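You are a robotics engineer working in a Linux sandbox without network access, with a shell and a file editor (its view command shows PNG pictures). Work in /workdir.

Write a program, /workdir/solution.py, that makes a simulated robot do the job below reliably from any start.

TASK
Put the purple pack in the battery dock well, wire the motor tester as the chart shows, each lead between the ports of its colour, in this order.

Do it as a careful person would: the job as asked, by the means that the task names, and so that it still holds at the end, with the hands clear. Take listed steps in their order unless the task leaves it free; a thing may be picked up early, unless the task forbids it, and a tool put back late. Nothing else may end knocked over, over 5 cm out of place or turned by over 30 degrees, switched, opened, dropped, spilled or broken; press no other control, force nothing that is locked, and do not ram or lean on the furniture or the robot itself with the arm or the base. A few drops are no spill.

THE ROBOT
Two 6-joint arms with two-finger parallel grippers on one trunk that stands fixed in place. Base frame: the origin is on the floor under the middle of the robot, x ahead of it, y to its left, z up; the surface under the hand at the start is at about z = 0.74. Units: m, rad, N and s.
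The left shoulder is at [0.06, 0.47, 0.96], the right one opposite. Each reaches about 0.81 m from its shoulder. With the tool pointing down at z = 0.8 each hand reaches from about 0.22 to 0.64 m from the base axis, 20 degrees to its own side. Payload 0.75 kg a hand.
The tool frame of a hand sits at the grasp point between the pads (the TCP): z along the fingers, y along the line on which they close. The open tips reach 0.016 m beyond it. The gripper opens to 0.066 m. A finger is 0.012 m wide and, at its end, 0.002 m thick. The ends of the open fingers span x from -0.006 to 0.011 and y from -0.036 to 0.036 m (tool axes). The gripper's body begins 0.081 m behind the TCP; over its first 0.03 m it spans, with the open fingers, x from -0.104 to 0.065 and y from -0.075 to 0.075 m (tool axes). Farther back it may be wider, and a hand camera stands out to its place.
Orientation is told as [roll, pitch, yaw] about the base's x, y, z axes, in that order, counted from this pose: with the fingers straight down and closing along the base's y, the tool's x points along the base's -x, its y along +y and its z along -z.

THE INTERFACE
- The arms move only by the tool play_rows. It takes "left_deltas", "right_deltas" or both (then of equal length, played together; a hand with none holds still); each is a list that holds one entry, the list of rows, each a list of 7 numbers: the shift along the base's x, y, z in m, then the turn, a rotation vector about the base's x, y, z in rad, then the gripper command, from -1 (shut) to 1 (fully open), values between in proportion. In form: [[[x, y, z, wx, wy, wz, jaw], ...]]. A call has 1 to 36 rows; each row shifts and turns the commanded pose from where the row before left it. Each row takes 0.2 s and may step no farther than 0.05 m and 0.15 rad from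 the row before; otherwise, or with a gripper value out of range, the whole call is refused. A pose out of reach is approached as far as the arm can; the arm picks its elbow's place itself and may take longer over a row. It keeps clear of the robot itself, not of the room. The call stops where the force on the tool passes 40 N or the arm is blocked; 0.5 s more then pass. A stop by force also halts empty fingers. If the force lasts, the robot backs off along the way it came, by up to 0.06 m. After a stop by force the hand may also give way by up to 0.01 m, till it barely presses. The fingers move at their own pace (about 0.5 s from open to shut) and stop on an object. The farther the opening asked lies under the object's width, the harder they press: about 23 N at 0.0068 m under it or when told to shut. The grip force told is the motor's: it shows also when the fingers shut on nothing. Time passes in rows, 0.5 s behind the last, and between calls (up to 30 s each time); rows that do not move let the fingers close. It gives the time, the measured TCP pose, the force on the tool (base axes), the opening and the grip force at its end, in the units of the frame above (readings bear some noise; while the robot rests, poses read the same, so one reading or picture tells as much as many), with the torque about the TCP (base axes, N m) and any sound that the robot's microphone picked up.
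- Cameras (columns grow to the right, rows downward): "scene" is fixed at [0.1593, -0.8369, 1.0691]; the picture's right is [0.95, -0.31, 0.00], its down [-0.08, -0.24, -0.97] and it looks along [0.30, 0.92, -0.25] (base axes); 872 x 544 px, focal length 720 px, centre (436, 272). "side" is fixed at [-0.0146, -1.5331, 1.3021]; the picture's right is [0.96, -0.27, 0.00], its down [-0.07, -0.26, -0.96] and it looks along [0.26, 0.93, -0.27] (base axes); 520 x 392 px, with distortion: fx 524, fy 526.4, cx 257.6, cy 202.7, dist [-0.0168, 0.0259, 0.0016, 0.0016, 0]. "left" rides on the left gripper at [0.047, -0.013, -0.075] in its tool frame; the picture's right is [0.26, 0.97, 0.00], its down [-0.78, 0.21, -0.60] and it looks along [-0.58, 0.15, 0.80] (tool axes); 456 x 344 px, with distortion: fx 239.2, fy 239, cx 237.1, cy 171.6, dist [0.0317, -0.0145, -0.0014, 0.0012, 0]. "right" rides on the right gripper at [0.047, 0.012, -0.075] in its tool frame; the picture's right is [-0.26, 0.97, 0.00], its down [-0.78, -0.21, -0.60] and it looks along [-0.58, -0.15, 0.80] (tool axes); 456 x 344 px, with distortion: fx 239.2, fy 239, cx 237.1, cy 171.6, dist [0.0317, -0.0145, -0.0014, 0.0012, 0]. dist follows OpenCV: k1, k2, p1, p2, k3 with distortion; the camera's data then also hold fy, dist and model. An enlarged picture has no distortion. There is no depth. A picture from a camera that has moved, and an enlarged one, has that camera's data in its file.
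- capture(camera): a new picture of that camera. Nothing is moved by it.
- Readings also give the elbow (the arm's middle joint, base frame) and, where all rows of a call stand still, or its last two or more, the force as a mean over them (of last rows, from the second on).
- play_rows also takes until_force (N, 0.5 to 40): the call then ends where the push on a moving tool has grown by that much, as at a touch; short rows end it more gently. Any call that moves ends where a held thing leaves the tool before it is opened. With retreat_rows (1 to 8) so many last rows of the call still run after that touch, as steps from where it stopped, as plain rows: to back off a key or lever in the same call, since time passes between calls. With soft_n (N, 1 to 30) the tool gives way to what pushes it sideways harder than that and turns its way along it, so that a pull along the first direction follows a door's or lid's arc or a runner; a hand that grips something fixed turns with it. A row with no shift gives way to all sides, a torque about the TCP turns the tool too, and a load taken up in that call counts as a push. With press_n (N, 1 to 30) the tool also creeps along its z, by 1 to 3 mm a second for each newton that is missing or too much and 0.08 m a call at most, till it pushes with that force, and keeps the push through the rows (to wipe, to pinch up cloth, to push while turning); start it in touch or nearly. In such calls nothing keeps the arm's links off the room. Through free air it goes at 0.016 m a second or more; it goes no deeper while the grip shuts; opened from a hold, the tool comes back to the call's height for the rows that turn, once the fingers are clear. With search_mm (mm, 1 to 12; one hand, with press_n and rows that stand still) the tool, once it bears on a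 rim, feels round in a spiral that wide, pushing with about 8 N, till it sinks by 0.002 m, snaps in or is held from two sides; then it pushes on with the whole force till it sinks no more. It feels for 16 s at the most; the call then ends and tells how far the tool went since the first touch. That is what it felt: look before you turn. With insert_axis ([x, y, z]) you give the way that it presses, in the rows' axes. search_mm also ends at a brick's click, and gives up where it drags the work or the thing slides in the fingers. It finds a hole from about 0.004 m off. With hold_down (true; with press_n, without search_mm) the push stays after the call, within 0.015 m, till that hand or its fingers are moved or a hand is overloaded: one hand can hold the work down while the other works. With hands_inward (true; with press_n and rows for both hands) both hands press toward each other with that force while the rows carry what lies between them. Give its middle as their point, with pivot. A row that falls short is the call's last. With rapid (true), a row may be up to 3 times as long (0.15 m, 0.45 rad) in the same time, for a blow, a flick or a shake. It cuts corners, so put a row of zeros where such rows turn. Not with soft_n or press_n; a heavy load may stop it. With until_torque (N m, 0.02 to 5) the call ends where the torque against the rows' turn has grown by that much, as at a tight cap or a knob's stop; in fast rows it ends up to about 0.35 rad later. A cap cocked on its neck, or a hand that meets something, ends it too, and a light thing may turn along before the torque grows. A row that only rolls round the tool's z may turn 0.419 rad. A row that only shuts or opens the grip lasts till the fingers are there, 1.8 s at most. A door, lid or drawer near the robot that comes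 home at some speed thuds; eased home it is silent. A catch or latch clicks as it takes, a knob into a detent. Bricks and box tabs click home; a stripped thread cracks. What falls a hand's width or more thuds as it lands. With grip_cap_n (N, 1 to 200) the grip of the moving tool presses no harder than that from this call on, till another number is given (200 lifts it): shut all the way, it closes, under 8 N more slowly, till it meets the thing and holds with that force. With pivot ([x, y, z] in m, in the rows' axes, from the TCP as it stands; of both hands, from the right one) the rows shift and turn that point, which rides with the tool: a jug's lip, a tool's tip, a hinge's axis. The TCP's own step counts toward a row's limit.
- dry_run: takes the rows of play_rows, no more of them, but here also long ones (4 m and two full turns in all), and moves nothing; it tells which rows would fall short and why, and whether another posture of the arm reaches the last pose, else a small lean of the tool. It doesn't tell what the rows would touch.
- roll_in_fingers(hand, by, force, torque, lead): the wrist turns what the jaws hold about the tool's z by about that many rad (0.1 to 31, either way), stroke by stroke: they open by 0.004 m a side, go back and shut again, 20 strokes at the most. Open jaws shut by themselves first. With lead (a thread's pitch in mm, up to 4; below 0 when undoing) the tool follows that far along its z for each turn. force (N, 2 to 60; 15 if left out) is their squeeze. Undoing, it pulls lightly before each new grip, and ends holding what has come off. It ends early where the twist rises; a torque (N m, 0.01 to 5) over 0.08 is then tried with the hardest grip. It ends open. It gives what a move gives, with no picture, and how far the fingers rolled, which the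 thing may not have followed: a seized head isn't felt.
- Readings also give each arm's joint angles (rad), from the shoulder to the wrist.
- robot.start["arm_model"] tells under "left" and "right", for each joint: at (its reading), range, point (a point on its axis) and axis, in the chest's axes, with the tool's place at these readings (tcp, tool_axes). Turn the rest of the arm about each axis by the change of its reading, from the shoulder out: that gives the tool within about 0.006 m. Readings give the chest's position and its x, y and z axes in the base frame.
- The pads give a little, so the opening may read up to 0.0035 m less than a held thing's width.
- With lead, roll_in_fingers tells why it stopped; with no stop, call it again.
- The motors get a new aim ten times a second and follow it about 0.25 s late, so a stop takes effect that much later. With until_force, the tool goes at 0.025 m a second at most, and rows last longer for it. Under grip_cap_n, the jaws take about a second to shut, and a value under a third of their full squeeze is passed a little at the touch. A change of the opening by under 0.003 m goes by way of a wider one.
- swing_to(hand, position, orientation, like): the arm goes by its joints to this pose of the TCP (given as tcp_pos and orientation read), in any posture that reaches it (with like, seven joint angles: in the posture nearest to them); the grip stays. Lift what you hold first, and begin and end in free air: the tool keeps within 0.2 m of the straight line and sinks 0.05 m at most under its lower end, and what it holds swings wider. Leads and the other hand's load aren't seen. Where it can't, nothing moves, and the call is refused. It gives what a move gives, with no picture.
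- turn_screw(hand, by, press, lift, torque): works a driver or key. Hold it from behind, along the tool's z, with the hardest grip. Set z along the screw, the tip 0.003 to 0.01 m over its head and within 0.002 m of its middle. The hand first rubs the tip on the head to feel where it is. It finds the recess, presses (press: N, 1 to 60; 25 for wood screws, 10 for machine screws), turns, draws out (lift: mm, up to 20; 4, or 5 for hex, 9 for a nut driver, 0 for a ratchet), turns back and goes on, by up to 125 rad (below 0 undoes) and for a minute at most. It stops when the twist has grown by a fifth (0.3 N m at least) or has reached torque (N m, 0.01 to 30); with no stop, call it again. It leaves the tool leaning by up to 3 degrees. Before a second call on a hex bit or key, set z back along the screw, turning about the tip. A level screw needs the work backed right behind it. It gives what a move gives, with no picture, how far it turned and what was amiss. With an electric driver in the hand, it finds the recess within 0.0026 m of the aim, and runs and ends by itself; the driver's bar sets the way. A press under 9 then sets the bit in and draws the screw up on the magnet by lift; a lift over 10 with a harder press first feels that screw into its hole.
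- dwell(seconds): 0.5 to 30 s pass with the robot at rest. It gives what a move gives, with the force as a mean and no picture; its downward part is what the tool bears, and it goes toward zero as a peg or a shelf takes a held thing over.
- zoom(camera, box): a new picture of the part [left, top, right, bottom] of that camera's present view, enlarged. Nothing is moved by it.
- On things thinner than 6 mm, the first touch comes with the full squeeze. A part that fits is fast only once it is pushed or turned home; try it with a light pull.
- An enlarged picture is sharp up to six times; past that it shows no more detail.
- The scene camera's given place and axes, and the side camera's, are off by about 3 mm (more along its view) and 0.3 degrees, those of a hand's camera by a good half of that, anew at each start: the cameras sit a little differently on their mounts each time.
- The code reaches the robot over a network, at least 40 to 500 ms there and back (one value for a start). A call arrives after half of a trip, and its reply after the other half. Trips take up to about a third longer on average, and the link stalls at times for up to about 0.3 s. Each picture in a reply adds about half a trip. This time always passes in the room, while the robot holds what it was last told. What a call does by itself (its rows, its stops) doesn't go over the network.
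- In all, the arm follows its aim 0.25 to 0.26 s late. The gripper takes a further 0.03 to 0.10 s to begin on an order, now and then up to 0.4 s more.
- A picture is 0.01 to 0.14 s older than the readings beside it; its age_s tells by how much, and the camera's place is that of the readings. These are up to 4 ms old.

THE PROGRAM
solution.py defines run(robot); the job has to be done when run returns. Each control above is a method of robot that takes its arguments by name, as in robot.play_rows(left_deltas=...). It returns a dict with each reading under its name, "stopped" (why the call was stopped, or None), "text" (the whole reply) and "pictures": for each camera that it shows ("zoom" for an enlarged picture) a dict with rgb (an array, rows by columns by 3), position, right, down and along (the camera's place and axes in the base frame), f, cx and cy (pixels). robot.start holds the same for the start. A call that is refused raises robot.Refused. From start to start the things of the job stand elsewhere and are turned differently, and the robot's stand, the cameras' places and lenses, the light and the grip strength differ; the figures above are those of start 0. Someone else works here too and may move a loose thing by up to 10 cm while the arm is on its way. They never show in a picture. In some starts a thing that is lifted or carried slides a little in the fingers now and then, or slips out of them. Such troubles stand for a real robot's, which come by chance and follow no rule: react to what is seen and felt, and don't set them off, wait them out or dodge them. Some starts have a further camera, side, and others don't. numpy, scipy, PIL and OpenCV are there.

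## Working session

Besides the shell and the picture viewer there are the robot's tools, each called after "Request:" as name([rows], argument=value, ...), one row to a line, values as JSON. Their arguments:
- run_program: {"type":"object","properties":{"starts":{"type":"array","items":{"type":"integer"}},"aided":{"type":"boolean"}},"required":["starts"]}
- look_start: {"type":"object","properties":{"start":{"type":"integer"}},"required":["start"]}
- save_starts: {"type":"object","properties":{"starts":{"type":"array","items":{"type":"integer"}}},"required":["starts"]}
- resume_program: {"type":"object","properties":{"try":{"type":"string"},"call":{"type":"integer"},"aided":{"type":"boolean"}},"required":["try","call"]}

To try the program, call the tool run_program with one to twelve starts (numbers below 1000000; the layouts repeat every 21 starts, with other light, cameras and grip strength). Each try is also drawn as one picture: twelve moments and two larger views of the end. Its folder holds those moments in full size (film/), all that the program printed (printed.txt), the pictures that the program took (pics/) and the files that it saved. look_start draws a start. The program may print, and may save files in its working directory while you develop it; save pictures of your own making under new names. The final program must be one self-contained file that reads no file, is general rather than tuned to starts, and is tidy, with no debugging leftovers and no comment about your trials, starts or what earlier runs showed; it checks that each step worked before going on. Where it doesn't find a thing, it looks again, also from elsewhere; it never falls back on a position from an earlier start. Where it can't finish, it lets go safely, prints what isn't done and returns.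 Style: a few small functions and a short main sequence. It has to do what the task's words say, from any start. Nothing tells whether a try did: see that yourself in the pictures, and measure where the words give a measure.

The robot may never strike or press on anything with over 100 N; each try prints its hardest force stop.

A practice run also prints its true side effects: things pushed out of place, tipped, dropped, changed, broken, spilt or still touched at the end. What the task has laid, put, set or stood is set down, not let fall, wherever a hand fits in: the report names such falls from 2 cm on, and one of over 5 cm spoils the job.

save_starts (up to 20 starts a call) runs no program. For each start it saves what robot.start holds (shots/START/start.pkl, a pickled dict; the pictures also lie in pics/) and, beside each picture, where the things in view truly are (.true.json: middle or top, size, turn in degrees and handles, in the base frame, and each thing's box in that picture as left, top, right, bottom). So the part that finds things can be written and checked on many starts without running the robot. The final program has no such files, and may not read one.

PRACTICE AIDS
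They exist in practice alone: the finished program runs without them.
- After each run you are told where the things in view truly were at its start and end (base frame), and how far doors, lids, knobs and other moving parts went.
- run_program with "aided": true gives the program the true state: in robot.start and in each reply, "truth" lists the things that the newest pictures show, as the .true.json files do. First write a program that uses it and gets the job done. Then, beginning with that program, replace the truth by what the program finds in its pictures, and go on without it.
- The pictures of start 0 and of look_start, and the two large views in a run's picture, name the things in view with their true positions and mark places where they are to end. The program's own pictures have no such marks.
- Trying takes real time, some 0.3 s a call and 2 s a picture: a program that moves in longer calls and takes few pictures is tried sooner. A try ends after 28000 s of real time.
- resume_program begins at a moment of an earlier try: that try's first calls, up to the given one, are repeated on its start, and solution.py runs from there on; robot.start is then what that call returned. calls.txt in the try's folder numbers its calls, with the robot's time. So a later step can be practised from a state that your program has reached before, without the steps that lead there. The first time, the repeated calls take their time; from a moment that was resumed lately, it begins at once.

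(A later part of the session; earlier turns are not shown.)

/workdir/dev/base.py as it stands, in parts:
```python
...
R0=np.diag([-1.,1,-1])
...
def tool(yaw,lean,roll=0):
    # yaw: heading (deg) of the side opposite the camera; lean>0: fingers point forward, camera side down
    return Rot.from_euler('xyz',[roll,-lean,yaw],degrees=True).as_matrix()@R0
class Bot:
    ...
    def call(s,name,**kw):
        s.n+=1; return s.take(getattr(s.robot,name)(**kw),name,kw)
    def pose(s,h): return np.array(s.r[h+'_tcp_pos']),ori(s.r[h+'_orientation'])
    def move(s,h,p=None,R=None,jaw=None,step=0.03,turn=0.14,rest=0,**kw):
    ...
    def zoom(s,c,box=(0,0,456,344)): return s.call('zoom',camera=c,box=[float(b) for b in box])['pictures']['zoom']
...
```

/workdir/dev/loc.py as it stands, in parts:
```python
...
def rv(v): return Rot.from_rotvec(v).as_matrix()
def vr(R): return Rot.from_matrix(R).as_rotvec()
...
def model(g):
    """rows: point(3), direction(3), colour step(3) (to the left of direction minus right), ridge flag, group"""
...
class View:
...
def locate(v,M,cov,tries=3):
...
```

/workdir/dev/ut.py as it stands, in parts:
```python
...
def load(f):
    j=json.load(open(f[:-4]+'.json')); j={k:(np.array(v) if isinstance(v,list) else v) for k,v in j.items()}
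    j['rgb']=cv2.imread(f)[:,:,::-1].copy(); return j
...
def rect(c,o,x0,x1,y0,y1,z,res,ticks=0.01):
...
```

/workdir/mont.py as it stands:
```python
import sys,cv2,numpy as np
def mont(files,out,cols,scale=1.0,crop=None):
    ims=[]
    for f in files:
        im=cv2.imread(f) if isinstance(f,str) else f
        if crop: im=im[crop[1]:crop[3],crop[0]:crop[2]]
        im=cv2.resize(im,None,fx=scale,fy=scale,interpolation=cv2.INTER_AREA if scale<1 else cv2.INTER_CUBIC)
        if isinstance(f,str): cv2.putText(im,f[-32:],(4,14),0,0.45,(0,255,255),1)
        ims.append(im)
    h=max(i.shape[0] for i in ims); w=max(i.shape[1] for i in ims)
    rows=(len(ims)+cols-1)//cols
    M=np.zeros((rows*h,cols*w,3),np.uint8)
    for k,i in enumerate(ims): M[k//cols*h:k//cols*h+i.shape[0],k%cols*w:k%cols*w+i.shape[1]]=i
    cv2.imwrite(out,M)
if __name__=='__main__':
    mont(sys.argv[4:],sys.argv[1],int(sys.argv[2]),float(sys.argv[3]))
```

```bash
cd /workdir; cat > /tmp/a.py <<'E'
import sys,time; sys.path.insert(0,'/workdir/dev')
from ut import *
from loc import rv,vr
from scipy.optimize import least_squares
V=pickle.load(open('dev/views.pkl','rb'))
K=(0,1,3,4,5,6)
def chain(m,q,sl=np.zeros(6)):
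    R=np.eye(3); t=np.array([0,0,.96]); out=[]
    for k in K:
        a=np.array(m['axis'][k]); a/=np.linalg.norm(a); p=np.array(m['point'][k]); out.append((R@p+t,R@a))
        Q=rv(a*(q[k]-m['at'][k])); t=t+R@(p-Q@p); R=R@Q
    return out,R@m['tcp']+t,R@np.array(m['tool_axes']).T
for run in sorted({v['run'] for v in V}):
    log=pickle.load(open(run+'/log.pkl','rb'))
    for h in('left','right'):
        m=log[0]['arm_model'][h]; vs=[v for v in V if v['run']==run and v['cam']==h]
        for v in vs:
            q=np.array(v['r'][h+'_joint angles']); ch,tcp,Rt=chain(m,q)
            mid=[(ch[2][0],.6),(ch[4][0],.9),((ch[4][0]+tcp)/2,.7)]
            v['tau']=np.array([sum(np.cross(x-p,[0,0,-9.8*w])@a for x,w in mid[{0:0,1:0,2:1}.get(k,2):]) for k,(p,a) in enumerate(ch)])
            v['q']=q; v['T']=(tcp,Rt); v['W']=np.linalg.cholesky(np.linalg.inv(v['cov']+np.diag([.0003]*3+[.001]*3)**2)).T
        def res(x,raw=False):
            out=[]
            for v in vs:
                q=v['q'].copy(); q[list(K)]+=x[:6]+x[6:12]*v['tau']+x[24:30]*np.sign(v['tau']); _,t,R=chain(m,q); t0,R0=v['T']
                c=R0.T@(v['prior'][0]+v['o']-t0); Rc=R0.T@v['prior'][1]
                p=t+R@(c+x[12:15]); Rr=R@rv(x[15:18])@Rc
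                s=np.array([.06,.47 if h=='left' else -.47,.96]); p=s+rv(x[21:24])@(p-s)+x[18:21]; Rr=rv(x[21:24])@Rr
                e=np.r_[v['p']+v['o']-p,vr(v['R']@Rr.T)]; out.append(e if raw else v['W']@e)
            return np.array(out) if raw else np.r_[np.ravel(out),x/sig]
        for name,sig in(('tight',[.04]*6+[1e-6]*6+[.002]*3+[.003]*3+[.001]*3+[1e-6]*9),('tool',[.04]*6+[1e-6]*6+[.02]*3+[.03]*3+[.001]*3+[1e-6]*9),('base',[.04]*6+[1e-6]*6+[.002]*3+[.003]*3+[.01]*3+[.01]*3+[1e-6]*6),('all',[.04]*6+[.003]*3+[.03]*3+[.02]*3+[.03]*3+[.01]*3+[.01]*3+[.005]*6)):
            sig=np.array(sig); x=least_squares(res,np.zeros(30),x_scale=sig).x
            print(run[-7:],h,name,'q',np.degrees(x[:6]).round(1),'sag',(x[7:11]*1000).round(1),'cam',(x[12:18]*1000).round(1),'base',(x[18:24]*1000).round(1),'bl',(x[25:29]*1000).round(1),'rms',(res(x,True).std(0)*1000).round(1))
E
python3 /tmp/a.py | sed 's/  */ /g'
```

```text
start12 left tight q [-0.4 -0.2 0.5 0.8 -0.9 0.6] sag [ 0. -0. 0. -0.] cam [ 1.5 0.9 1.3 -1.2 1.9 -0.2] base [-1.7 0.3 1.4 0. -0. 0. ] bl [-0. 0. 0. 0.] rms [0.3 0.2 0.2 1. 0.9 0.8]
start12 left tool q [-0.4 -0.2 0.5 0.8 -0.9 0.4] sag [ 0. -0. 0. -0.] cam [ 1.4 0.8 1.3 -1.2 1.9 -4.2] base [-1.7 0.3 1.4 0. -0. 0. ] bl [-0. 0. 0. 0.] rms [0.3 0.2 0.2 1. 0.9 0.8]
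start12 left base q [-0.3 0.2 0.4 0.9 -0.9 0.7] sag [-0. -0. 0. 0.] cam [ 1.6 1.1 1.4 0.2 1.9 -0.2] base [-2. 0.8 1.6 -0.7 -5.3 0.3] bl [ 0. 0. 0. -0.] rms [0.2 0.2 0.2 0.6 0.8 0.5]
start12 left all q [-0.3 0.4 0.4 0.9 -0.9 0.5] sag [-0.1 -0.2 2.9 0.7] cam [ 1.5 0.9 1.5 -0.1 2. -3.8] base [-2.1 1.1 2. -1.6 -5.9 0.3] bl [ 0.1 0.1 -0.1 -0. ] rms [0.2 0.2 0.2 0.6 0.8 0.4]
start12 right tight q [ 0.5 0.1 -0.1 -1.6 -0.7 0.2] sag [ 0. 0. 0. -0.] cam [1.5 0.1 0.5 1.9 0.6 0.1] base [-1.9 1.4 0.4 -0. -0. 0. ] bl [ 0. -0. 0. -0.] rms [0.3 0.3 0.3 1.2 0.7 1.1]
start12 right tool q [ 0.5 0.1 -0.1 -1.6 -0.7 0. ] sag [ 0. 0. 0. -0.] cam [1.4 0.3 0.5 2. 0.6 3. ] base [-1.9 1.3 0.4 -0. -0. 0. ] bl [ 0. -0. 0. -0.] rms [0.3 0.3 0.3 1.2 0.7 1.1]
start12 right base q [ 0.4 0.1 -0.1 -1.6 -0.7 0.2] sag [ 0. 0. 0. -0.] cam [1.4 0. 0.5 1.3 0.6 0.1] base [-2.2 1.5 0.3 -1.1 -0.3 0.5] bl [ 0. -0. 0. -0.] rms [0.3 0.3 0.3 1.3 0.8 1. ]
start12 right all q [ 0.4 -0.1 -0.1 -1.6 -0.7 0.1] sag [ 0. 0.5 0.3 -0.3] cam [1.4 0.1 0.4 1.4 0.5 0.7] base [-1.9 1.8 -0. -1.6 0.2 0.5] bl [-0. -0. 0.2 -0.2] rms [0.3 0.3 0.3 1.2 0.8 1. ]
_start8 left tight q [-0.7 0.5 -0.8 1.3 4. 0.6] sag [-0. -0. 0. -0.] cam [ 2.1 -0.4 -0.7 1.2 2.2 0.1] base [ 9.4 2.4 0.1 -0. -0. 0. ] bl [ 0. -0. -0. -0.] rms [0.7 1.3 0.5 3.5 4.1 2.1]
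_start8 left tool q [-0.7 0.5 -0.8 1.3 4. 1. ] sag [-0. -0. 0. -0.] cam [ 2.2 0. -0.7 1.3 2.3 8.5] base [ 9.4 2.4 0.1 -0. -0. 0. ] bl [ 0. -0. -0. -0.] rms [0.7 1.3 0.5 3.5 4.1 2.1]
_start8 left base q [-0.4 0.9 -0.6 1.3 3.9 0.8] sag [ 0. -0. 0. -0.] cam [ 2.1 -1. 0. 0.9 3.7 0.1] base [11.4 4.4 -0.8 -7.1 -8.8 0.5] bl [ 0. -0. -0. -0.] rms [0.7 1.2 0.4 3.5 3.5 1.8]
_start8 left all q [-0.4 0.1 0.4 1.5 4. 0.7] sag [ 1. -4.5 0.6 4.4] cam [ 2. -1. -0. 0.6 2.6 0.2] base [11.9 4.1 -1.5 -1.6 -7.6 0.5] bl [ 0. 0.1 -0.4 -1.1] rms [0.7 1.2 0.6 3.3 3.5 1.8]
_start8 right tight q [ 0.1 -0.2 0.1 -0.2 -0.3 -1.4] sag [-0. -0. 0. 0.] cam [ 2.5 0.2 -3.6 0. -0.5 -0.1] base [-1.1 0.5 -0.5 0. 0. 0. ] bl [-0. 0. 0. 0.] rms [0.3 0.3 0.3 1. 1. 0.8]
_start8 right tool q [ 0.1 -0.2 0.1 -0.2 -0.3 -0.8] sag [-0. -0. 0. 0.] cam [ 2.7 -0.3 -3.7 0. -0.5 -9.9] base [-1.1 0.6 -0.6 0. 0. 0. ] bl [-0. 0. 0. 0.] rms [0.3 0.3 0.3 1. 1. 0.8]
_start8 right base q [ 0. -0.2 0.1 -0.3 -0.2 -1.4] sag [0. 0. 0. 0.] cam [ 2.5 0.3 -3.7 0.9 -0.4 -0.1] base [-1.2 0.6 -0.4 0.8 2.3 0.1] bl [-0. 0. 0. 0.] rms [0.2 0.3 0.2 0.9 0.8 0.8]
_start8 right all q [ 0. -0.4 0.1 -0.3 -0.2 -0.8] sag [ 0.2 -0.1 0.4 -0.1] cam [ 2.6 -0.2 -3.7 1.2 -0.6 -10.5] base [-1. 0.8 -0.5 0.6 2.7 0.1] bl [-0.1 0. 0.1 0.2] rms [0.2 0.3 0.2 0.9 0.7 0.8]
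```

```bash
cd /workdir; cat >> /tmp/a.py <<'E'
            if 'start8' in run and h=='left' and name=='tight':
                for v,e in zip(vs,res(x,True)): print('   ',v['n'],v['q'].round(2),(e*1000).round(1),(np.sqrt(np.diag(v['cov']))*1000).round(1))
E
python3 /tmp/a.py | grep '^    '| sed 's/  */ /g'
```

```text
 8 [ 0.81 0.49 0. 1.8 1.29 0.1 -1.33] [ 0.6 -0.5 0.6 -11.8 -9.9 -2.3] [0.7 0.5 0.7 2.3 2.2 2.9]
 10 [ 0.82 0.5 0. 1.8 1.26 0.07 -1.26] [-0.2 1.8 -0.7 4.9 2.1 2.8] [0.6 0.5 0.6 2.1 2. 2.8]
 12 [ 0.41 0.6 0. 1.69 1.28 0.63 -1.7 ] [ 0.3 -0.7 -0.2 0.6 2.4 0.2] [0.4 0.2 0.4 1.5 2.3 1.6]
 14 [ 0.77 0.78 0. 1.13 0.82 1.26 -1.43] [ 0.2 0.1 0.9 -2.4 -1.3 1.8] [1.6 1.2 1.6 6.1 4.9 4.9]
 16 [ 0.39 0.8 0. 1.25 0.86 1.46 -1.95] [ 1.2 -1.7 0.5 -0.4 1.6 -0.9] [0.4 0.6 0.7 1.8 1.9 1.6]
 18 [ 0.24 0.29 0. 1.96 0.64 1.11 -1.43] [ 0.1 -0.5 -0.7 -2. -1.1 -0.4] [0.5 0.2 0.5 1.6 2.2 1. ]
 20 [ 0.72 0.6 0. 1.68 1.55 0.55 -1.94] [-0.7 0.4 0.2 0.3 1.7 3.2] [1.7 1.4 1.6 4.5 3.6 6.8]
 22 [ 0.62 0.86 0. 1.06 0.76 1.65 -1.86] [ 1. -0.9 0.6 -0.8 1.7 -0.3] [1.2 0.9 1.9 4.1 5.6 3.9]
 24 [ 0.52 1.1 0. 0.53 0.12 2.07 -1.35] [-0.6 0.2 0.5 -2. -2.1 -4.4] [0.4 0.3 0.4 1.2 1.7 1. ]
 26 [ 0.3 0.28 0. 2.31 1.74 0.66 -2.45] [-0.5 -0.2 -0.9 -1.1 2.1 -1.7] [0.8 0.4 0.6 1.5 2. 2.3]
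 28 [ 0.3 0.56 0. 1.75 1.22 0.94 -2.07] [ 0.5 -1. -0.1 -0.7 2.4 -0.9] [0.4 0.4 0.6 1.8 1.8 1.9]
 30 [ 0.28 0.4 0. 1.99 0.63 1.09 -0.82] [-0.2 -0.3 -0.1 0.4 -1.4 -1.7] [0.4 0.2 0.3 1.3 1.8 0.8]
 32 [ 0.9 0.56 0. 1.76 1.52 0.32 -1.69] [0. 1.5 0.6 2.7 2. 1. ] [0.8 0.6 0.7 2.9 1.9 3.2]
 38 [ 0.44 0.59 0. 1.46 0.79 1.35 -1.25] [ 0.1 -0.5 0.1 -0.6 -1.8 0.1] [0.7 0.4 0.7 2.2 2.7 1.7]
 40 [ 0.5 0.43 0. 1.77 0.93 1.02 -1.25] [-0.1 -0.2 -0.6 -1.1 -0.8 -0. ] [0.7 0.4 0.6 2. 2.5 1.6]
 42 [ 0.55 0.51 0. 1.82 1.41 0.81 -2.13] [-0.5 0.1 0.1 -0.3 1.7 1.1] [1.5 1.1 1.5 4.6 2. 4.6]
 44 [ 0.54 0.76 0. 1.23 0.66 1.8 -0.85] [ 0.5 -0.1 0.9 0.9 -2.5 -1.8] [1. 0.4 0.7 2.2 4.3 1.3]
 46 [ 0.21 0.45 0. 2.07 1.42 0.88 -2.18] [ 0.2 -1. -0.4 -0.7 3.1 -1.4] [0.6 0.4 0.5 1.4 1.8 2. ]
 50 [ 0.77 1.12 0. 0.38 0.79 1.89 -1.31] [ -2.4 4.5 0.4 6.9 -12.9 -5.2] [1.9 1.3 2.6 7. 8.4 4.7]
```

```bash
cd /workdir; cat > dev/kin.py <<'E'
SIDE={'left':-1,'right':1}
L1,L2,L3,KINK=0.30594,0.3,0.1997,0.1974
def Rz(a): c,s=np.cos(a),np.sin(a); return np.array([[c,-s,0],[s,c,0],[0,0,1.]])
def Ry(a): c,s=np.cos(a),np.sin(a); return np.array([[c,0,s],[0,1.,0],[-s,0,c]])
def fk(q,s):
    A=Rz(s*q[0]); F=A@Ry(q[1]+q[2]); R=F@Rz(s*q[3])@Ry(q[4])@Rz(s*q[5])
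    return np.array([0.06,-0.47*s,0.96])+L1*(A@Ry(q[1]+KINK))[:,2]+L2*F[:,2]+L3*R[:,2],R
def ik(p,R,s,near=None):
    w=p-L3*R[:,2]-[0.06,-0.47*s,0.96]; d=np.linalg.norm(w)
    if d>L1+L2-1e-4 or d<.1: return None
    az=np.arctan2(w[1],w[0]); t=np.arccos(w[2]/d)
    a2=t-np.arccos((L1**2+d*d-L2**2)/(2*L1*d)); a3=t+np.arccos((L2**2+d*d-L1**2)/(2*L2*d))
    W=(Rz(az)@Ry(a3)).T@R
    return np.array([s*az,a2-KINK,a3-a2+KINK,s*np.arctan2(W[1,2],W[0,2]),np.arccos(np.clip(W[2,2],-1,1)),s*np.arctan2(W[2,1],-W[2,0])])
def jac(q,s):
    p,R=fk(q,s); J=[]
    for e in np.eye(6)*1e-6:
        p2,R2=fk(q+e,s); J.append(np.r_[p2-p,vr(R2@R.T)]/1e-6)
    return np.array(J).T
E
cat > dev/e2.py <<'E'
def run(robot):
    b=Bot(robot); h='left'; s=-1
    np.set_printoptions(precision=1,suppress=True,linewidth=170)
    def lag():
        qc=ik(*b.cmd[h],s); q=ik(*b.pose(h),s); tau=jac(q,s).T@np.r_[b.r[h+'_contact_force'],b.r[h+'_wrist_torque']]
        return qc,q,tau
    def show(n):
        qc,q,tau=lag(); print(n,'t',b.r['t'],'lag',(qc-q)*1e3,'q',(q-q0)*1e3,'tau',tau*10,'dp',(b.cmd[h][0]-b.pose(h)[0])*1e3,'F',b.r[h+'_contact_force'])
    for P,R in((np.array([0.5,0.1,0.86]),tool(-30,54)),(np.array([0.38,0.25,0.83]),tool(-90,-35))):
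        o=Rot.from_matrix(R@R0.T).as_euler('xyz')
        r=b.call('swing_to',hand=h,position=list(P),orientation=list(o)); print(r['text'][-300:]); b.cmd[h]=(P,R); q0=ik(P,R,s); print(q0*100,r[h+'_joint angles'])
        show('swing'); b.call('dwell',seconds=3); show('dwell')
        for a in (50,0,-10,-20,-30,-40,-50,-55,-56,-58,-40,-30,-20,-10,0,2,4):
            b.move(h,*fk(q0+a*1e-3*np.array([1,-1,1,1,1,1]),s)); show(a)
        b.call('dwell',seconds=5); show('dwell')
    b.move(h,[0.38,0.33,0.80],tool(-60,0),jaw=-.5); show('down')
    r=b.move(h,[0.38,0.33,0.74],until_force=6); print(r['text']); c=b.cmd[h]; show('touch')
    b.move(h,c[0]+[0,0,.03]); show('up'); b.move(h,c[0]+[0.01,0.01,.02]); show('up'); 
    r=b.move(h,None,None,press_n=8,rest=10); print(r['text']); show('press');r=b.move(h,None,None,press_n=8,rest=10); print(r['text']); show('press')
    b.cmd[h]=b.pose(h); b.move(h,b.cmd[h][0]+[0,0,.03]); show('up')
E
cat dev/base.py dev/kin.py dev/e2.py > solution.py
```

```text
(no output)
```

Request:
run_program(starts=[20])

```text
start 20: the program ran to its end; ended at 69 s after 47 calls; force stops 0; side effects: none; picture: runs/004_start20/film.png
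truly, at the start (base frame, m): purple pack middle [0.542, -0.21, 0.752], turned 136.0 degrees; battery dock well top [0.492, -0.102, 0.744], turned -90.0 degrees; blue lead middle [0.401, 0.257, 0.743]; blue plug middle [0.427, 0.371, 0.746], turned -14.0 degrees; blue plug middle [0.369, 0.145, 0.746], turned 166.0 degrees; yellow lead middle [0.406, -0.073, 0.744]; yellow plug middle [0.357, 0.033, 0.746], turned 22.0 degrees; yellow plug middle [0.451, -0.18, 0.746], turned -154.0 degrees; orange lead middle [0.405, 0.169, 0.743]; orange plug middle [0.4, 0.286, 0.746], turned 1.0 degrees; orange plug middle [0.404, 0.053, 0.746], turned -179.0 degrees; white lead middle [0.347, -0.179, 0.743]; white plug middle [0.328, -0.067, 0.744], turned 8.0 degrees; white plug middle [0.36, -0.292, 0.744], turned -172.0 degrees; red lead middle [0.281, 0.305, 0.743]; red plug middle [0.263, 0.418, 0.746], turned 8.0 degrees
truly, at the end (base frame, m): purple pack middle [0.542, -0.21, 0.752], turned 136.0 degrees; battery dock well top [0.492, -0.102, 0.744], turned -90.0 degrees; blue lead middle [0.401, 0.257, 0.743]; blue plug middle [0.427, 0.371, 0.746], turned -14.0 degrees; blue plug middle [0.369, 0.145, 0.746], turned 166.0 degrees; yellow lead middle [0.406, -0.073, 0.744]; yellow plug middle [0.357, 0.033, 0.746], turned 22.0 degrees; yellow plug middle [0.451, -0.18, 0.746], turned -154.0 degrees; orange lead middle [0.405, 0.169, 0.743]; orange plug middle [0.4, 0.286, 0.746], turned 1.0 degrees; orange plug middle [0.404, 0.053, 0.746], turned -179.0 degrees; white lead middle [0.347, -0.179, 0.743]; white plug middle [0.328, -0.067, 0.744], turned 8.0 degrees; white plug middle [0.36, -0.292, 0.744], turned -172.0 degrees; red lead middle [0.281, 0.305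, 0.743]; red plug middle [0.263, 0.418, 0.746], turned 8.0 degrees
.9] F [2.3, -0.6, -2.3]
up t 61.7 lag [ -5.1   7.9 -10.3   1.2   3.   -7. ] q [-422.4 -223.3  506.4  405.2 -756.1  -61.4] tau [-1.7  4.2 13.   0.5  6.4  0.8] dp [ 2.9  0.6 -0.9] F [-2.8, 1.4, 0.5]
t: 64.6
left_tcp_pos: [0.3859, 0.3391, 0.7563]
left_orientation: [-0.004, 0.008, -1.053]
left_contact_force: [-2.8, 0.3, 5.9]
left_mean force: [-3.98, 1.01, 6.33]
left_wrist_torque: [0.08, -0.07, 0.02]
left_finger_gap: 0.0161
left_grip_force: 0.0
left_joint angles: [0.384, 0.45, 0.0, 2.093, -0.007, 0.607, -0.663]
left_elbow: [0.231, 0.3997, 1.2019]
right_tcp_pos: [0.3299, -0.1266, 1.0466]
right_orientation: [-0.016, 0.012, 0.004]
right_contact_force: [0.9, 0.2, 0.7]
right_mean force: [0.04, 0.17, 0.03]
right_wrist_torque: [0.02, 0.02, -0.01]
right_finger_gap: 0.0657
right_grip_force: 0.2
right_joint angles: [0.904, 0.284, 0.0, 1.237, 0.0, 1.641, 0.901]
right_elbow: [0.1467, -0.3592, 1.2322]
left joints allow a turn about the tool's z of: [2.269, -3.665]
chest position: [-0.0002, 0.0, 0.9601]
chest axes: [[1.0, 0.0, 0.0001], [0.0, 1.0, 0.0001], [-0.0001, -0.0001, 1.0]]
press t 64.6 lag [ -2.9 -53.8  -5.5  -3.1  60.3   0.4] q [-424.6 -161.6  501.6  409.5 -813.4  -68.9] tau [  2.5 -15.6   1.9   0.5   5.2   0.2] dp [ 1.3  1.  20. ] F [-2.8, 0.3, 5.9]
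t: 67.4
left_tcp_pos: [0.3861, 0.3392, 0.7563]
left_orientation: [-0.005, 0.011, -1.051]
left_contact_force: [-6.0, 2.6, 12.9]
left_mean force: [-5.46, 1.47, 9.71]
left_wrist_torque: [0.15, 0.07, 0.09]
left_finger_gap: 0.0158
left_grip_force: 0.1
left_joint angles: [0.384, 0.452, 0.0, 2.091, -0.005, 0.609, -0.665]
left_elbow: [0.231, 0.3997, 1.2019]
right_tcp_pos: [0.3299, -0.1266, 1.0466]
right_orientation: [-0.016, 0.012, 0.004]
right_contact_force: [0.6, 0.7, 0.6]
right_mean force: [0.12, 0.09, 0.15]
right_wrist_torque: [-0.01, 0.02, -0.02]
right_finger_gap: 0.0657
right_grip_force: 0.2
right_joint angles: [0.904, 0.284, 0.0, 1.237, 0.0, 1.641, 0.901]
right_elbow: [0.1467, -0.3592, 1.2322]
left joints allow a turn about the tool's z of: [2.269, -3.665]
chest position: [-0.0003, 0.0, 0.9601]
chest axes: [[1.0, 0.0, 0.0003], [0.0, 1.0, 0.0001], [-0.0003, -0.0001, 1.0]]
press t 67.4 lag [ -3.  -55.3  -2.5  -1.2  55.7  -3.2] q [-424.5 -160.1  498.6  407.7 -808.9  -65.3] tau [ -1.5 -30.8   9.   -0.1  14.6   0.9] dp [ 1.1  0.9 20. ] F [-6.0, 2.6, 12.9]
up t 68.5 lag [ -0.2 -25.7  -4.7  -1.3  17.    1.6] q [-424.3 -217.3  499.5  409.5 -739.2  -67.6] tau [ 5.4  4.7 -2.6  2.3 -3.7  0.3] dp [ 3.1 -1.   9.9] F [0.6, -2.0, -2.3]
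```

```bash
cd /workdir; sed 's/  */ /g' $(ls -d runs/* | tail -1)/printed.txt | grep -v '^right\|^chest'
```

```text
]
[ 76.7 53. 182.1 -217.5 23.9 233.3] [0.773, 0.541, 0.0, 1.817, 0.991, -0.23, -0.831]
swing t 3.0 lag [ -6.3 -9. 1.7 -19.1 7.4 16.6] q [ 6.3 9. -1.7 19.1 -7.4 -16.6] tau [ 1.1 -4. -3.9 -0.4 0.3 -0. ] dp [3.7 2.4 5.9] F [0.3, -0.4, 0.6]
dwell t 6.6 lag [ -5. -10. -2.5 3.9 5.7 -1.7] q [ 5. 10. 2.5 -3.9 -5.7 1.7] tau [ 4.8 -9.4 -6.2 -0.7 -0.2 0. ] dp [4. 1.5 7.2] F [-0.4, -0.6, 1.7]
50 t 7.5 lag [ 1.1 -30.4 -2.6 -11. 5.1 12. ] q [ 48.9 -19.6 52.6 61. 44.9 38. ] tau [-1.2 5.8 -7.3 -0.8 -0.2 -0.1] dp [ 2.9 -3.3 18.9] F [3.3, -2.5, -1.8]
0 t 8.4 lag [ -1.1 -6.7 -17.4 -1. 2.9 -7.1] q [ 1.1 6.7 17.4 1. -2.9 7.1] tau [-1.6 -3.4 5.5 1.5 -0.1 1. ] dp [ 5.5 -3.8 10.5] F [-2.1, 2.0, 1.1]
-10 t 9.3 lag [ -6.3 -7.9 -18. 15.4 -1. -15.3] q [ -3.7 17.9 8. -25.4 -9. 5.3] tau [ 4.5 -7.9 6. -0.4 -0.8 -0.7] dp [ 7.1 -1.5 10.6] F [-3.7, 2.1, 2.2]
-20 t 10.1 lag [ -5.9 -8.5 -15.8 9.1 -2.7 -17.8] q [-14.1 28.5 -4.2 -29.1 -17.3 -2.2] tau [ 1.4 -3.8 5.2 1.2 -0.7 0.9] dp [ 6.3 -1.5 10.2] F [-2.5, 1.6, 1.2]
-30 t 11.0 lag [ -5.2 -5.2 -17.8 0.1 3.2 -8.7] q [-24.8 35.2 -12.2 -30.1 -33.2 -21.3] tau [ 3.3 -5.3 8.1 1.2 -1.3 0.8] dp [ 7.2 -1.8 9.8] F [-3.9, 2.2, 1.8]
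-40 t 11.9 lag [ -6.6 -6.8 -17.5 -8.1 0.4 0.1] q [-33.4 46.8 -22.5 -31.9 -40.4 -40.1] tau [ 1. -4.8 7.8 0.9 -1. 0.4] dp [ 7.4 -1.7 10.5] F [-3.4, 2.4, 1.7]
-50 t 12.8 lag [ -6.8 -7.3 -17.2 -2.9 -1.4 -2.7] q [-43.2 57.3 -32.8 -47.1 -48.6 -47.3] tau [ 5.7 -2.6 7.6 0.5 -2.3 0.2] dp [ 7.3 -1.5 10.4] F [-3.5, 1.4, 1.2]
-55 t 13.8 lag [ -4.4 -5.8 -16.6 -7.2 6.2 2.8] q [-50.6 60.8 -38.4 -47.8 -61.2 -57.8] tau [ 3.6 -4.3 8.9 0.6 -1.9 0.1] dp [ 7.3 -1.9 10.3] F [-3.9, 2.2, 1.7]
-56 t 14.7 lag [ -6.1 -7.4 -13.9 -27.9 4.6 18.5] q [-49.9 63.4 -42.1 -28.1 -60.6 -74.5] tau [ 4.1 3.4 11.2 0.9 -2.9 0.4] dp [ 7.1 -1.3 10.5] F [-3.3, 1.6, 0.1]
-58 t 15.6 lag [ -5.1 -7.8 -13.3 -22.8 6.2 19.2] q [-52.9 65.8 -44.7 -35.2 -64.2 -77.2] tau [ 7.7 -8.5 2.4 -0.1 -1.7 -0. ] dp [ 6.9 -1.4 10.5] F [-3.2, 0.8, 2.1]
-40 t 16.6 lag [ 8.5 -26.1 -0.3 -2.9 7.3 10.2] q [-48.5 66.1 -39.7 -37.1 -47.3 -50.2] tau [-2.1 11. -0.6 -0.2 -0.9 -0.2] dp [ 0.4 -5.5 16.1] F [2.6, -1.4, -2.5]
-30 t 17.5 lag [ 4.6 -31.5 -0.8 -25.6 7.2 21.9] q [-34.6 61.5 -29.2 -4.4 -37.2 -51.9] tau [-0.4 22.3 7.5 0.6 -3.6 0.1] dp [ 2.4 -5. 19.8] F [2.0, -1.4, -4.4]
-20 t 18.3 lag [ 6.4 -31.9 -1.3 -8.5 7.6 13.7] q [-26.4 51.9 -18.7 -11.5 -27.6 -33.7] tau [-1.1 11.5 -2.9 -0.4 -0.8 -0.2] dp [ 1.8 -5.3 19.9] F [3.2, -2.2, -2.8]
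-10 t 19.3 lag [ 8.9 -31.2 -2.9 -0.9 6.8 -0.4] q [-18.9 41.2 -7.1 -9.1 -16.8 -9.6] tau [ 2.9 18.3 0.8 0.1 -3.1 0.3] dp [ 1. -6.5 19.7] F [2.8, -2.9, -4.1]
0 t 20.2 lag [ 5.6 -31.8 -2.6 -2.6 3.5 10.1] q [ -5.6 31.8 2.6 2.6 -3.5 -10.1] tau [ 5.7 9.6 -5.9 -1.5 -2. -0.8] dp [ 1.6 -5.3 19.6] F [2.9, -3.5, -2.6]
2 t 21.1 lag [ 7.2 -32.7 -1.9 3. 6.4 0.9] q [-5.2 30.7 3.9 -1. -4.4 1.1] tau [-2. 6.5 -8.7 -0.9 1. -0.4] dp [ 1.3 -5.4 20. ] F [4.0, -2.8, -2.1]
4 t 22.0 lag [ 8.5 -31.6 -0.8 0.5 7.5 3. ] q [-4.5 27.6 4.8 3.5 -3.5 1. ] tau [-3.8 17.2 -0.4 -0. -0.7 -0.1] dp [ 0.6 -5.6 19.1] F [3.7, -2.2, -3.9]
dwell t 27.6 lag [ 8.1 -28.9 -3.4 3.9 8.5 -2.5] q [-4.1 24.9 7.4 0.1 -4.5 6.5] tau [-4.8 10.8 -1.2 0.5 0.5 0.4] dp [ 1.3 -5.6 18.5] F [2.8, -1.3, -2.6]
0]
[ 80.8 61.1 159.4 -41.3 141.9 -59.8] [0.801, 0.621, 0.0, 1.602, -0.407, 1.419, -0.604]
swing t 30.4 lag [ 6.5 -9.9 -8.8 -7.1 0.4 3.2] q [-6.5 9.9 8.8 7.1 -0.4 -3.2] tau [-4.1 0.9 7.4 0.2 4.6 -0.3] dp [ 2.7 -4.5 5.6] F [-1.3, 2.2, 0.6]
dwell t 34.0 lag [ 6.2 -9.9 -8.1 -6.4 0.2 4.7] q [-6.2 9.9 8.1 6.4 -0.2 -4.7] tau [-5.3 -0.1 8.2 -0.2 5.5 -0.6] dp [ 2.5 -4.3 5.4] F [-1.4, 2.7, 1.0]
50 t 35.1 lag [ 2.8 -30.4 0.9 2.3 4.8 7.7] q [ 47.2 -19.6 49.1 47.7 45.2 42.3] tau [ 0.5 2.5 -10.7 -2.9 -9.5 -0.9] dp [ 0.7 -3. 11.1] F [3.3, -2.3, -2.2]
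0 t 36.2 lag [ -5.9 -10.9 -8.5 -2.6 -4.2 -8. ] q [ 5.9 10.9 8.5 2.6 4.2 8. ] tau [-1.9 5.7 14.9 3.7 7.9 0.5] dp [ 5.2 -1.6 5.2] F [-3.4, 2.7, 0.1]
-10 t 37.0 lag [-5.1 -8. -9.8 -4.9 -4.6 -2.4] q [-4.9 18. -0.2 -5.1 -5.4 -7.6] tau [-4.7 3. 13.7 1.7 8.6 0.6] dp [ 5.5 -1.7 4.5] F [-2.9, 3.2, 0.8]
-20 t 37.9 lag [ -6.2 -7.5 -14.1 -2.7 1.7 -4.5] q [-13.8 27.5 -5.9 -17.3 -21.7 -15.5] tau [-0.1 2.2 12.4 3.6 8.2 0.1] dp [ 5.7 -1.6 5.5] F [-3.4, 2.1, 1.0]
-30 t 38.8 lag [ -5.9 -6.7 -14.3 -1.4 1.6 -6.3] q [-24.1 36.7 -15.7 -28.6 -31.6 -23.7] tau [-5. -1.8 10.7 1.4 9.1 1.2] dp [ 5.5 -1.8 5.2] F [-2.8, 2.9, 1.9]
-40 t 39.7 lag [ -4.5 -10.3 -8.5 -5.7 -6.2 -6.3] q [-35.5 50.3 -31.5 -34.3 -33.8 -33.7] tau [-2.1 2.5 13.6 3.1 9.3 0.6] dp [ 5.8 -1.8 5.3] F [-3.5, 2.5, 1.1]
-50 t 40.6 lag [ -6.7 -10.2 -10.5 -6.9 -4.4 -9.1] q [-43.3 60.2 -39.5 -43.1 -45.6 -40.9] tau [-1.2 3.4 14.1 3.6 9.1 0.3] dp [ 6.7 -1.2 5.9] F [-3.7, 2.4, 0.9]
-55 t 41.4 lag [ -6.8 -7.4 -13.9 -3.1 2.8 -6.5] q [-48.2 62.4 -41.1 -51.9 -57.8 -48.5] tau [-5.2 0.2 10.5 0.7 8.4 0.6] dp [ 5.9 -1. 5.8] F [-2.4, 2.7, 1.4]
-56 t 42.3 lag [ -7.6 -6.6 -14.5 -4. 1.7 -7.3] q [-48.4 62.6 -41.5 -52. -57.7 -48.7] tau [-1.6 -0. 11.8 2.4 9.3 0.9] dp [ 6.4 -0.8 5.5] F [-3.5, 2.3, 1.6]
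-58 t 43.2 lag [ -5.6 -7.5 -13.8 -4.2 1.2 -6.4] q [-52.4 65.5 -44.2 -53.8 -59.2 -51.6] tau [-3. -5.9 8.2 0.7 9.5 0.6] dp [ 6. -1.5 5.7] F [-2.9, 2.4, 2.9]
-40 t 44.1 lag [ 6.4 -25.8 -5.7 4.5 9.4 4.2] q [-46.4 65.8 -34.3 -44.5 -49.4 -44.2] tau [ 5.4 1.1 -11.1 -1.4 -9.3 -0.5] dp [ 1. -5.3 11.7] F [2.7, -2.9, -1.9]
-30 t 44.9 lag [ 6.9 -30.4 -2.1 -0.4 5.7 8.8] q [-36.9 60.4 -27.9 -29.6 -35.7 -38.8] tau [ 4.8 2.4 -12.1 -1.4 -10.7 -0.8] dp [ 1.6 -5.1 12.8] F [3.2, -3.1, -2.4]
-20 t 45.8 lag [ 6.1 -33.1 1. 1.8 1.4 5.8] q [-26.1 53.1 -21. -21.8 -21.4 -25.8] tau [-1.2 5.6 -7.6 -2.9 -9. -0.9] dp [ 1.3 -5. 12.7] F [3.3, -1.4, -2.8]
-10 t 46.7 lag [ 8.3 -31.1 0.1 -1.7 5.1 5. ] q [-18.3 41.1 -10.1 -8.3 -15.1 -15. ] tau [ 0.8 0.9 -11.5 -3. -9.4 -0.4] dp [ 0.9 -4.9 12.5] F [3.4, -2.2, -1.9]
0 t 47.6 lag [ 5.2 -28.8 -3.4 2.1 8.5 6.5] q [-5.2 28.8 3.4 -2.1 -8.5 -6.5] tau [ -0.3 0.1 -13.6 -3.9 -10.4 -0.5] dp [ 1.1 -4.4 12.1] F [4.1, -2.4, -1.9]
2 t 48.5 lag [ 6.4 -29.1 -5.2 4. 9.9 5.4] q [-4.4 27.1 7.2 -2. -7.9 -3.4] tau [ 2.2 1.3 -12.6 -2.3 -10.2 -0.6] dp [ 0.8 -5.2 12.5] F [3.5, -2.8, -2.1]
4 t 49.4 lag [ 5.9 -25.9 -9.5 2.1 1.9 1.3] q [-1.9 21.9 13.5 1.9 2.1 2.7] tau [-1.5 2.4 -5.1 -2.7 -4.9 -0.5] dp [ 2.8 -6.7 11.2] F [2.2, -0.8, -1.4]
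dwell t 55.1 lag [ 5.6 -26.9 -6.1 -0.4 0.6 0.8] q [-1.6 22.9 10.1 4.4 3.4 3.2] tau [ 2.2 -0.4 -3.6 -0.2 -2.7 -0. ] dp [ 2.7 -5.8 11.1] F [0.6, -1.0, -0.4]
down t 57.0 lag [ -6.3 -27.4 1.5 13.7 -3.5 -13. ] q [-388.9 -261.6 506. 399. -697.2 -23.3] tau [-1.8 4.9 -9.6 -1. -7.4 0.1] dp [ 4.3 -1.5 9.2] F [3.5, -1.0, -3.2]
STOP 42 stopped in row 3 (left hand): the force on the tool changed by as much as was asked; the commanded pose now lies on the row's line, as far along as the tool got
42 {'stopped in row 3 (left hand)': "the force on the tool changed by as much as was asked; the commanded pose now lies on the row's line, as far along as the tool got"}
t: 59.7
left_tcp_pos: [0.3772, 0.3301, 0.7563]
left_orientation: [-0.003, 0.01, -1.052]
left_contact_force: [-1.7, 0.1, 4.6]
left_wrist_torque: [0.02, -0.02, -0.01]
left_finger_gap: 0.0161
left_grip_force: 0.1
left_joint angles: [0.417, 0.443, 0.0, 2.11, -0.007, 0.599, -0.628]
left_elbow: [0.2265, 0.3978, 1.2044]
left joints allow a turn about the tool's z of: [2.443, -3.665]
stopped in row 3 (left hand): the force on the tool changed by as much as was asked; the commanded pose now lies on the row's line, as far along as the tool got
touch t 59.7 lag [0. 0. 0. 0. 0. 0.] q [-390.2 -169.9 519.1 406.5 -821.4 -30.9] tau [ 2.2 -12.8 -0.5 0.4 3.2 -0.1] dp [0. 0. 0.] F [-1.7, 0.1, 4.6]
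up t 60.8 lag [ -0.4 -13. -2.3 1.7 3.6 -1.9] q [-389.8 -241. 517.5 405.4 -737.2 -29.9] tau [-1. 3.4 -6.4 -0.6 -5.1 -0.3] dp [ 2.3 -1.1 4.9] F [2.3, -0.6, -2.3]
up t 61.7 lag [ -5.1 7.9 -10.3 1.2 3. -7. ] q [-422.4 -223.3 506.4 405.2 -756.1 -61.4] tau [-1.7 4.2 13. 0.5 6.4 0.8] dp [ 2.9 0.6 -0.9] F [-2.8, 1.4, 0.5]
t: 64.6
left_tcp_pos: [0.3859, 0.3391, 0.7563]
left_orientation: [-0.004, 0.008, -1.053]
left_contact_force: [-2.8, 0.3, 5.9]
left_mean force: [-3.98, 1.01, 6.33]
left_wrist_torque: [0.08, -0.07, 0.02]
left_finger_gap: 0.0161
left_grip_force: 0.0
left_joint angles: [0.384, 0.45, 0.0, 2.093, -0.007, 0.607, -0.663]
left_elbow: [0.231, 0.3997, 1.2019]
left joints allow a turn about the tool's z of: [2.269, -3.665]
press t 64.6 lag [ -2.9 -53.8 -5.5 -3.1 60.3 0.4] q [-424.6 -161.6 501.6 409.5 -813.4 -68.9] tau [ 2.5 -15.6 1.9 0.5 5.2 0.2] dp [ 1.3 1. 20. ] F [-2.8, 0.3, 5.9]
t: 67.4
left_tcp_pos: [0.3861, 0.3392, 0.7563]
left_orientation: [-0.005, 0.011, -1.051]
left_contact_force: [-6.0, 2.6, 12.9]
left_mean force: [-5.46, 1.47, 9.71]
left_wrist_torque: [0.15, 0.07, 0.09]
left_finger_gap: 0.0158
left_grip_force: 0.1
left_joint angles: [0.384, 0.452, 0.0, 2.091, -0.005, 0.609, -0.665]
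left_elbow: [0.231, 0.3997, 1.2019]
left joints allow a turn about the tool's z of: [2.269, -3.665]
press t 67.4 lag [ -3. -55.3 -2.5 -1.2 55.7 -3.2] q [-424.5 -160.1 498.6 407.7 -808.9 -65.3] tau [ -1.5 -30.8 9. -0.1 14.6 0.9] dp [ 1.1 0.9 20. ] F [-6.0, 2.6, 12.9]
up t 68.5 lag [ -0.2 -25.7 -4.7 -1.3 17. 1.6] q [-424.3 -217.3 499.5 409.5 -739.2 -67.6] tau [ 5.4 4.7 -2.6 2.3 -3.7 0.3] dp [ 3.1 -1. 9.9] F [0.6, -2.0, -2.3]
```

```bash
cd /workdir; cat > dev/core.py <<'E'
LO=np.array([-3.05,-1.81,0.21,-3.05,-1.83,-3.05]); HI=np.array([3.05,1.2217,3.1,3.05,2.19,3.05])
FRIC=np.array([6,12,7.5,3,4,6])*1e-3
def sag(q):
    return np.array([0,-.019,-.008,0,.002,0])
def wrap(a): return (a+np.pi)%(2*np.pi)-np.pi
def ikn(p,R,s,near):
    q=ik(p,R,s)
    if q is None: return None
    alt=q.copy(); alt[[3,5]]=wrap(q[[3,5]]+np.pi); alt[4]*=-1
    return min((q,alt),key=lambda c:np.abs(c-near).sum()+100*((c<LO)|(c>HI)).any())
SIG=np.r_[[.01]*3,[.04]*3,[.0025]*3,[.003]*3,[.004]*3]
class Arm:
    def __init__(s,b,name):
        s.b,s.name,s.s=b,name,SIDE[name]; s.x=np.zeros(15); s.P=np.diag(SIG**2); s.jaw=1; s.cmd=s.q()+sag(s.q()); s.seen=s.q()
    def q(s):
        j=np.array(s.b.r[s.name+'_joint angles'])[[0,1,3,4,5,6]]; p,R=s.b.pose(s.name); p0,Ra=fk(j,s.s); J=jac(j,s.s)
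        W=np.array([1e4]*3+[2.5e3]*3)
        return j+np.linalg.solve((J.T*W**2)@J+np.eye(6)*1e6,(J.T*W**2)@np.r_[p-p0,vr(R@Ra.T)])
    def true(s,q=None,x=None):
        x=s.x if x is None else x; p,R=fk((s.q() if q is None else q)+x[:6],s.s); return p+x[12:15],R
    def solve(s,p,R,near=None):
        q=ikn(p-s.x[12:15],R,s.s,s.q() if near is None else near); return None if q is None else q-s.x[:6]
    def look(s,box=(0,0,456,344),loc=True):
        v=View(s.b.zoom(s.name,box)); q=s.q(); p,R=fk(q,s.s); c,Rc=R.T@(v.p-p),R.T@v.R
        def cam(x):
            p,R=s.true(q,x); return p+R@(c+x[6:9])-s.b.origin,R@rv(x[9:12])@Rc
        v.p,v.R=cam(s.x); pose=(v.p,v.R)
        if not loc: return v
        H=np.array([np.r_[(k:=cam(s.x+e))[0]-v.p,vr(k[1]@v.R.T)] for e in np.eye(15)*1e-6]).T/1e-6
        s.P[:6,:6]+=np.eye(6)*(.0012**2*min(np.abs(q-s.seen).max(),1)); s.seen=q
        N=np.diag([.0003]*3+[.001]*3)**2; S=H@s.P@H.T+N
        score,n=locate(v,MODEL,S*2,4); v.score=score
        if score<25: v.p,v.R=pose; print('  weak',s.b.n,score); return v
        e=np.r_[v.p-pose[0],vr(v.R@pose[1].T)]; Si=np.linalg.inv(S); K=s.P@H.T@Si
        s.x=s.x+K@e; s.P=s.P-K@(S-np.linalg.inv(np.linalg.inv(v.cov+N)+Si))@K.T
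        print('  loc',s.b.n,s.name,'%.0f/%d'%(score,n),(e*1000).round(1))
        return v
    def play(s,qs,rest=0,**kw):
        poses=[fk(q,s.s) for q in [s.cmd,*qs]]
        rows=[[*map(float,b[0]-a[0]),*map(float,vr(b[1]@a[1].T)),float(s.jaw)] for a,b in zip(poses,poses[1:])]+[[0,0,0,0,0,0,float(s.jaw)]]*rest
        for i in range(0,len(rows),36):
            r=s.b.call('play_rows',**{s.name+'_deltas':[rows[i:i+36]]},**kw)
            ex={k:v for k,v in r.items() if not k.startswith(('left_','right_','chest','left joints','right joints')) and k not in('text','pictures','truth','t','stopped')}
            if ex: print(s.b.n,ex)
            if r['stopped']: s.cmd=s.q()+sag(s.cmd); return r
        s.cmd=qs[-1] if len(qs) else s.cmd
        return r
    def joints(s,goal,speed=1.):
        q0=s.q(); d=goal-q0; lag=np.clip(s.cmd-q0-sag(q0),-FRIC,FRIC); s.cmd=q0+sag(q0)+lag
        end=goal+sag(goal)+np.where(np.abs(d)>7e-4,np.sign(d)*FRIC,lag)
        t=np.linspace(0,1,21); ps=[fk(s.cmd+(end-s.cmd)*a,s.s) for a in t]
        n=int(max(max(np.linalg.norm(b[0]-a[0])/.035,np.linalg.norm(vr(b[1]@a[1].T))/.12) for a,b in zip(ps,ps[1:]))*20/speed)+1
        n=max(n,int(np.abs(end-s.cmd).max()/.2)+1)
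        r=s.play([s.cmd+(end-s.cmd)*(k+1)/n for k in range(n)]); s.resync(q0); return r
    def resync(s,q0):
        q=s.q(); moved=np.abs(q-q0)>2e-3
        s.cmd=q+sag(q)+np.where(moved,np.sign(q-q0)*FRIC,np.clip(s.cmd-q-sag(q),-FRIC,FRIC))
    def line(s,p,R,speed=1.):
        p0,Ra=s.true(); q0=s.q(); w=vr(R@Ra.T); n=int(max(np.linalg.norm(p-p0)/.03,np.linalg.norm(w)/.1)/speed)+1; qs=[q0]
        for k in range(n):
            q=s.solve(p0+(p-p0)*(k+1)/n,rv(w*(k+1)/n)@Ra,qs[-1]); assert q is not None,'reach'
            qs.append(q)
        lag=np.clip(s.cmd-q0-sag(q0),-FRIC,FRIC); s.cmd=q0+sag(q0)+lag; out=[]
        for a,b in zip(qs,qs[1:]):
            lag=np.where(np.abs(b-a)>7e-4,np.sign(b-a)*FRIC,lag); out.append(b+sag(b)+lag)
        r=s.play(out); s.resync(qs[-2] if n>1 else q0); return r
    def settle(s,p,R,tol=.0006,n=4):
        for i in range(n):
            p1,R1=s.true(); e=np.linalg.norm(p-p1); print('  settle',((p1-p)*1000).round(1),np.degrees(vr(R1@R.T)).round(1))
            if e<tol and np.linalg.norm(vr(R1@R.T))<.01: break
            s.line(p,R)
    def grip(s,jaw,rest=1,**kw):
        s.jaw=jaw; r=s.play([],rest,**kw); return r[s.name+'_finger_gap']
    def go(s,p,R,speed=1.):
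        q=s.solve(np.array(p),R); assert q is not None,'reach'
        return s.joints(q,speed)
MODEL=model(G)
E
cat > /tmp/a.py <<'E'
import sys,time; sys.path.insert(0,'/workdir/dev')
from ut import *
from loc import *
M=model(G); ims=[]
def R(f,o,c,z,half=(.016,.036)):
    p=load(f); v=View(p,o); print(locate(v,M,np.diag(np.r_[[.004]*3,[.006 if p['rgb'].shape[1]>500 else .04]*3]**2),6))
    p['position']=v.p+o; p['right'],p['down'],p['along']=v.R.T
    return rect(p,c,-half[0],half[0],-half[1],half[1],z,0.00012,0.005)
o=(0.542,-0.152,0.74); P='runs/002_start0/pics/'
ims=[R(P+'015_zoom.png',o,(.446,.122),.7455),R(P+'003_zoom.png',o,(.468,-.121),.7455),R(P+'003_zoom.png',o,(.389,-.173),.749),R(P+'003_zoom.png',o,(.389,-.173),.7445)]
o=(0.542,-0.102,0.74); P='runs/003_start12/pics/'
ims+=[R(P+'054_zoom.png',o,(.437,.222),.7455),R(P+'003_zoom.png',o,(.437,.222),.7455)]
mont(ims,'v/a.png',3)
E
python3 /tmp/a.py
```

```text
(np.float64(180.37560483235828), 287)
(np.float64(125.44610086278594), 270)
(np.float64(125.44610086278594), 270)
(np.float64(125.44610086278594), 270)
(np.float64(247.44523619450118), 517)
(np.float64(597.5489299286893), 1042)
```

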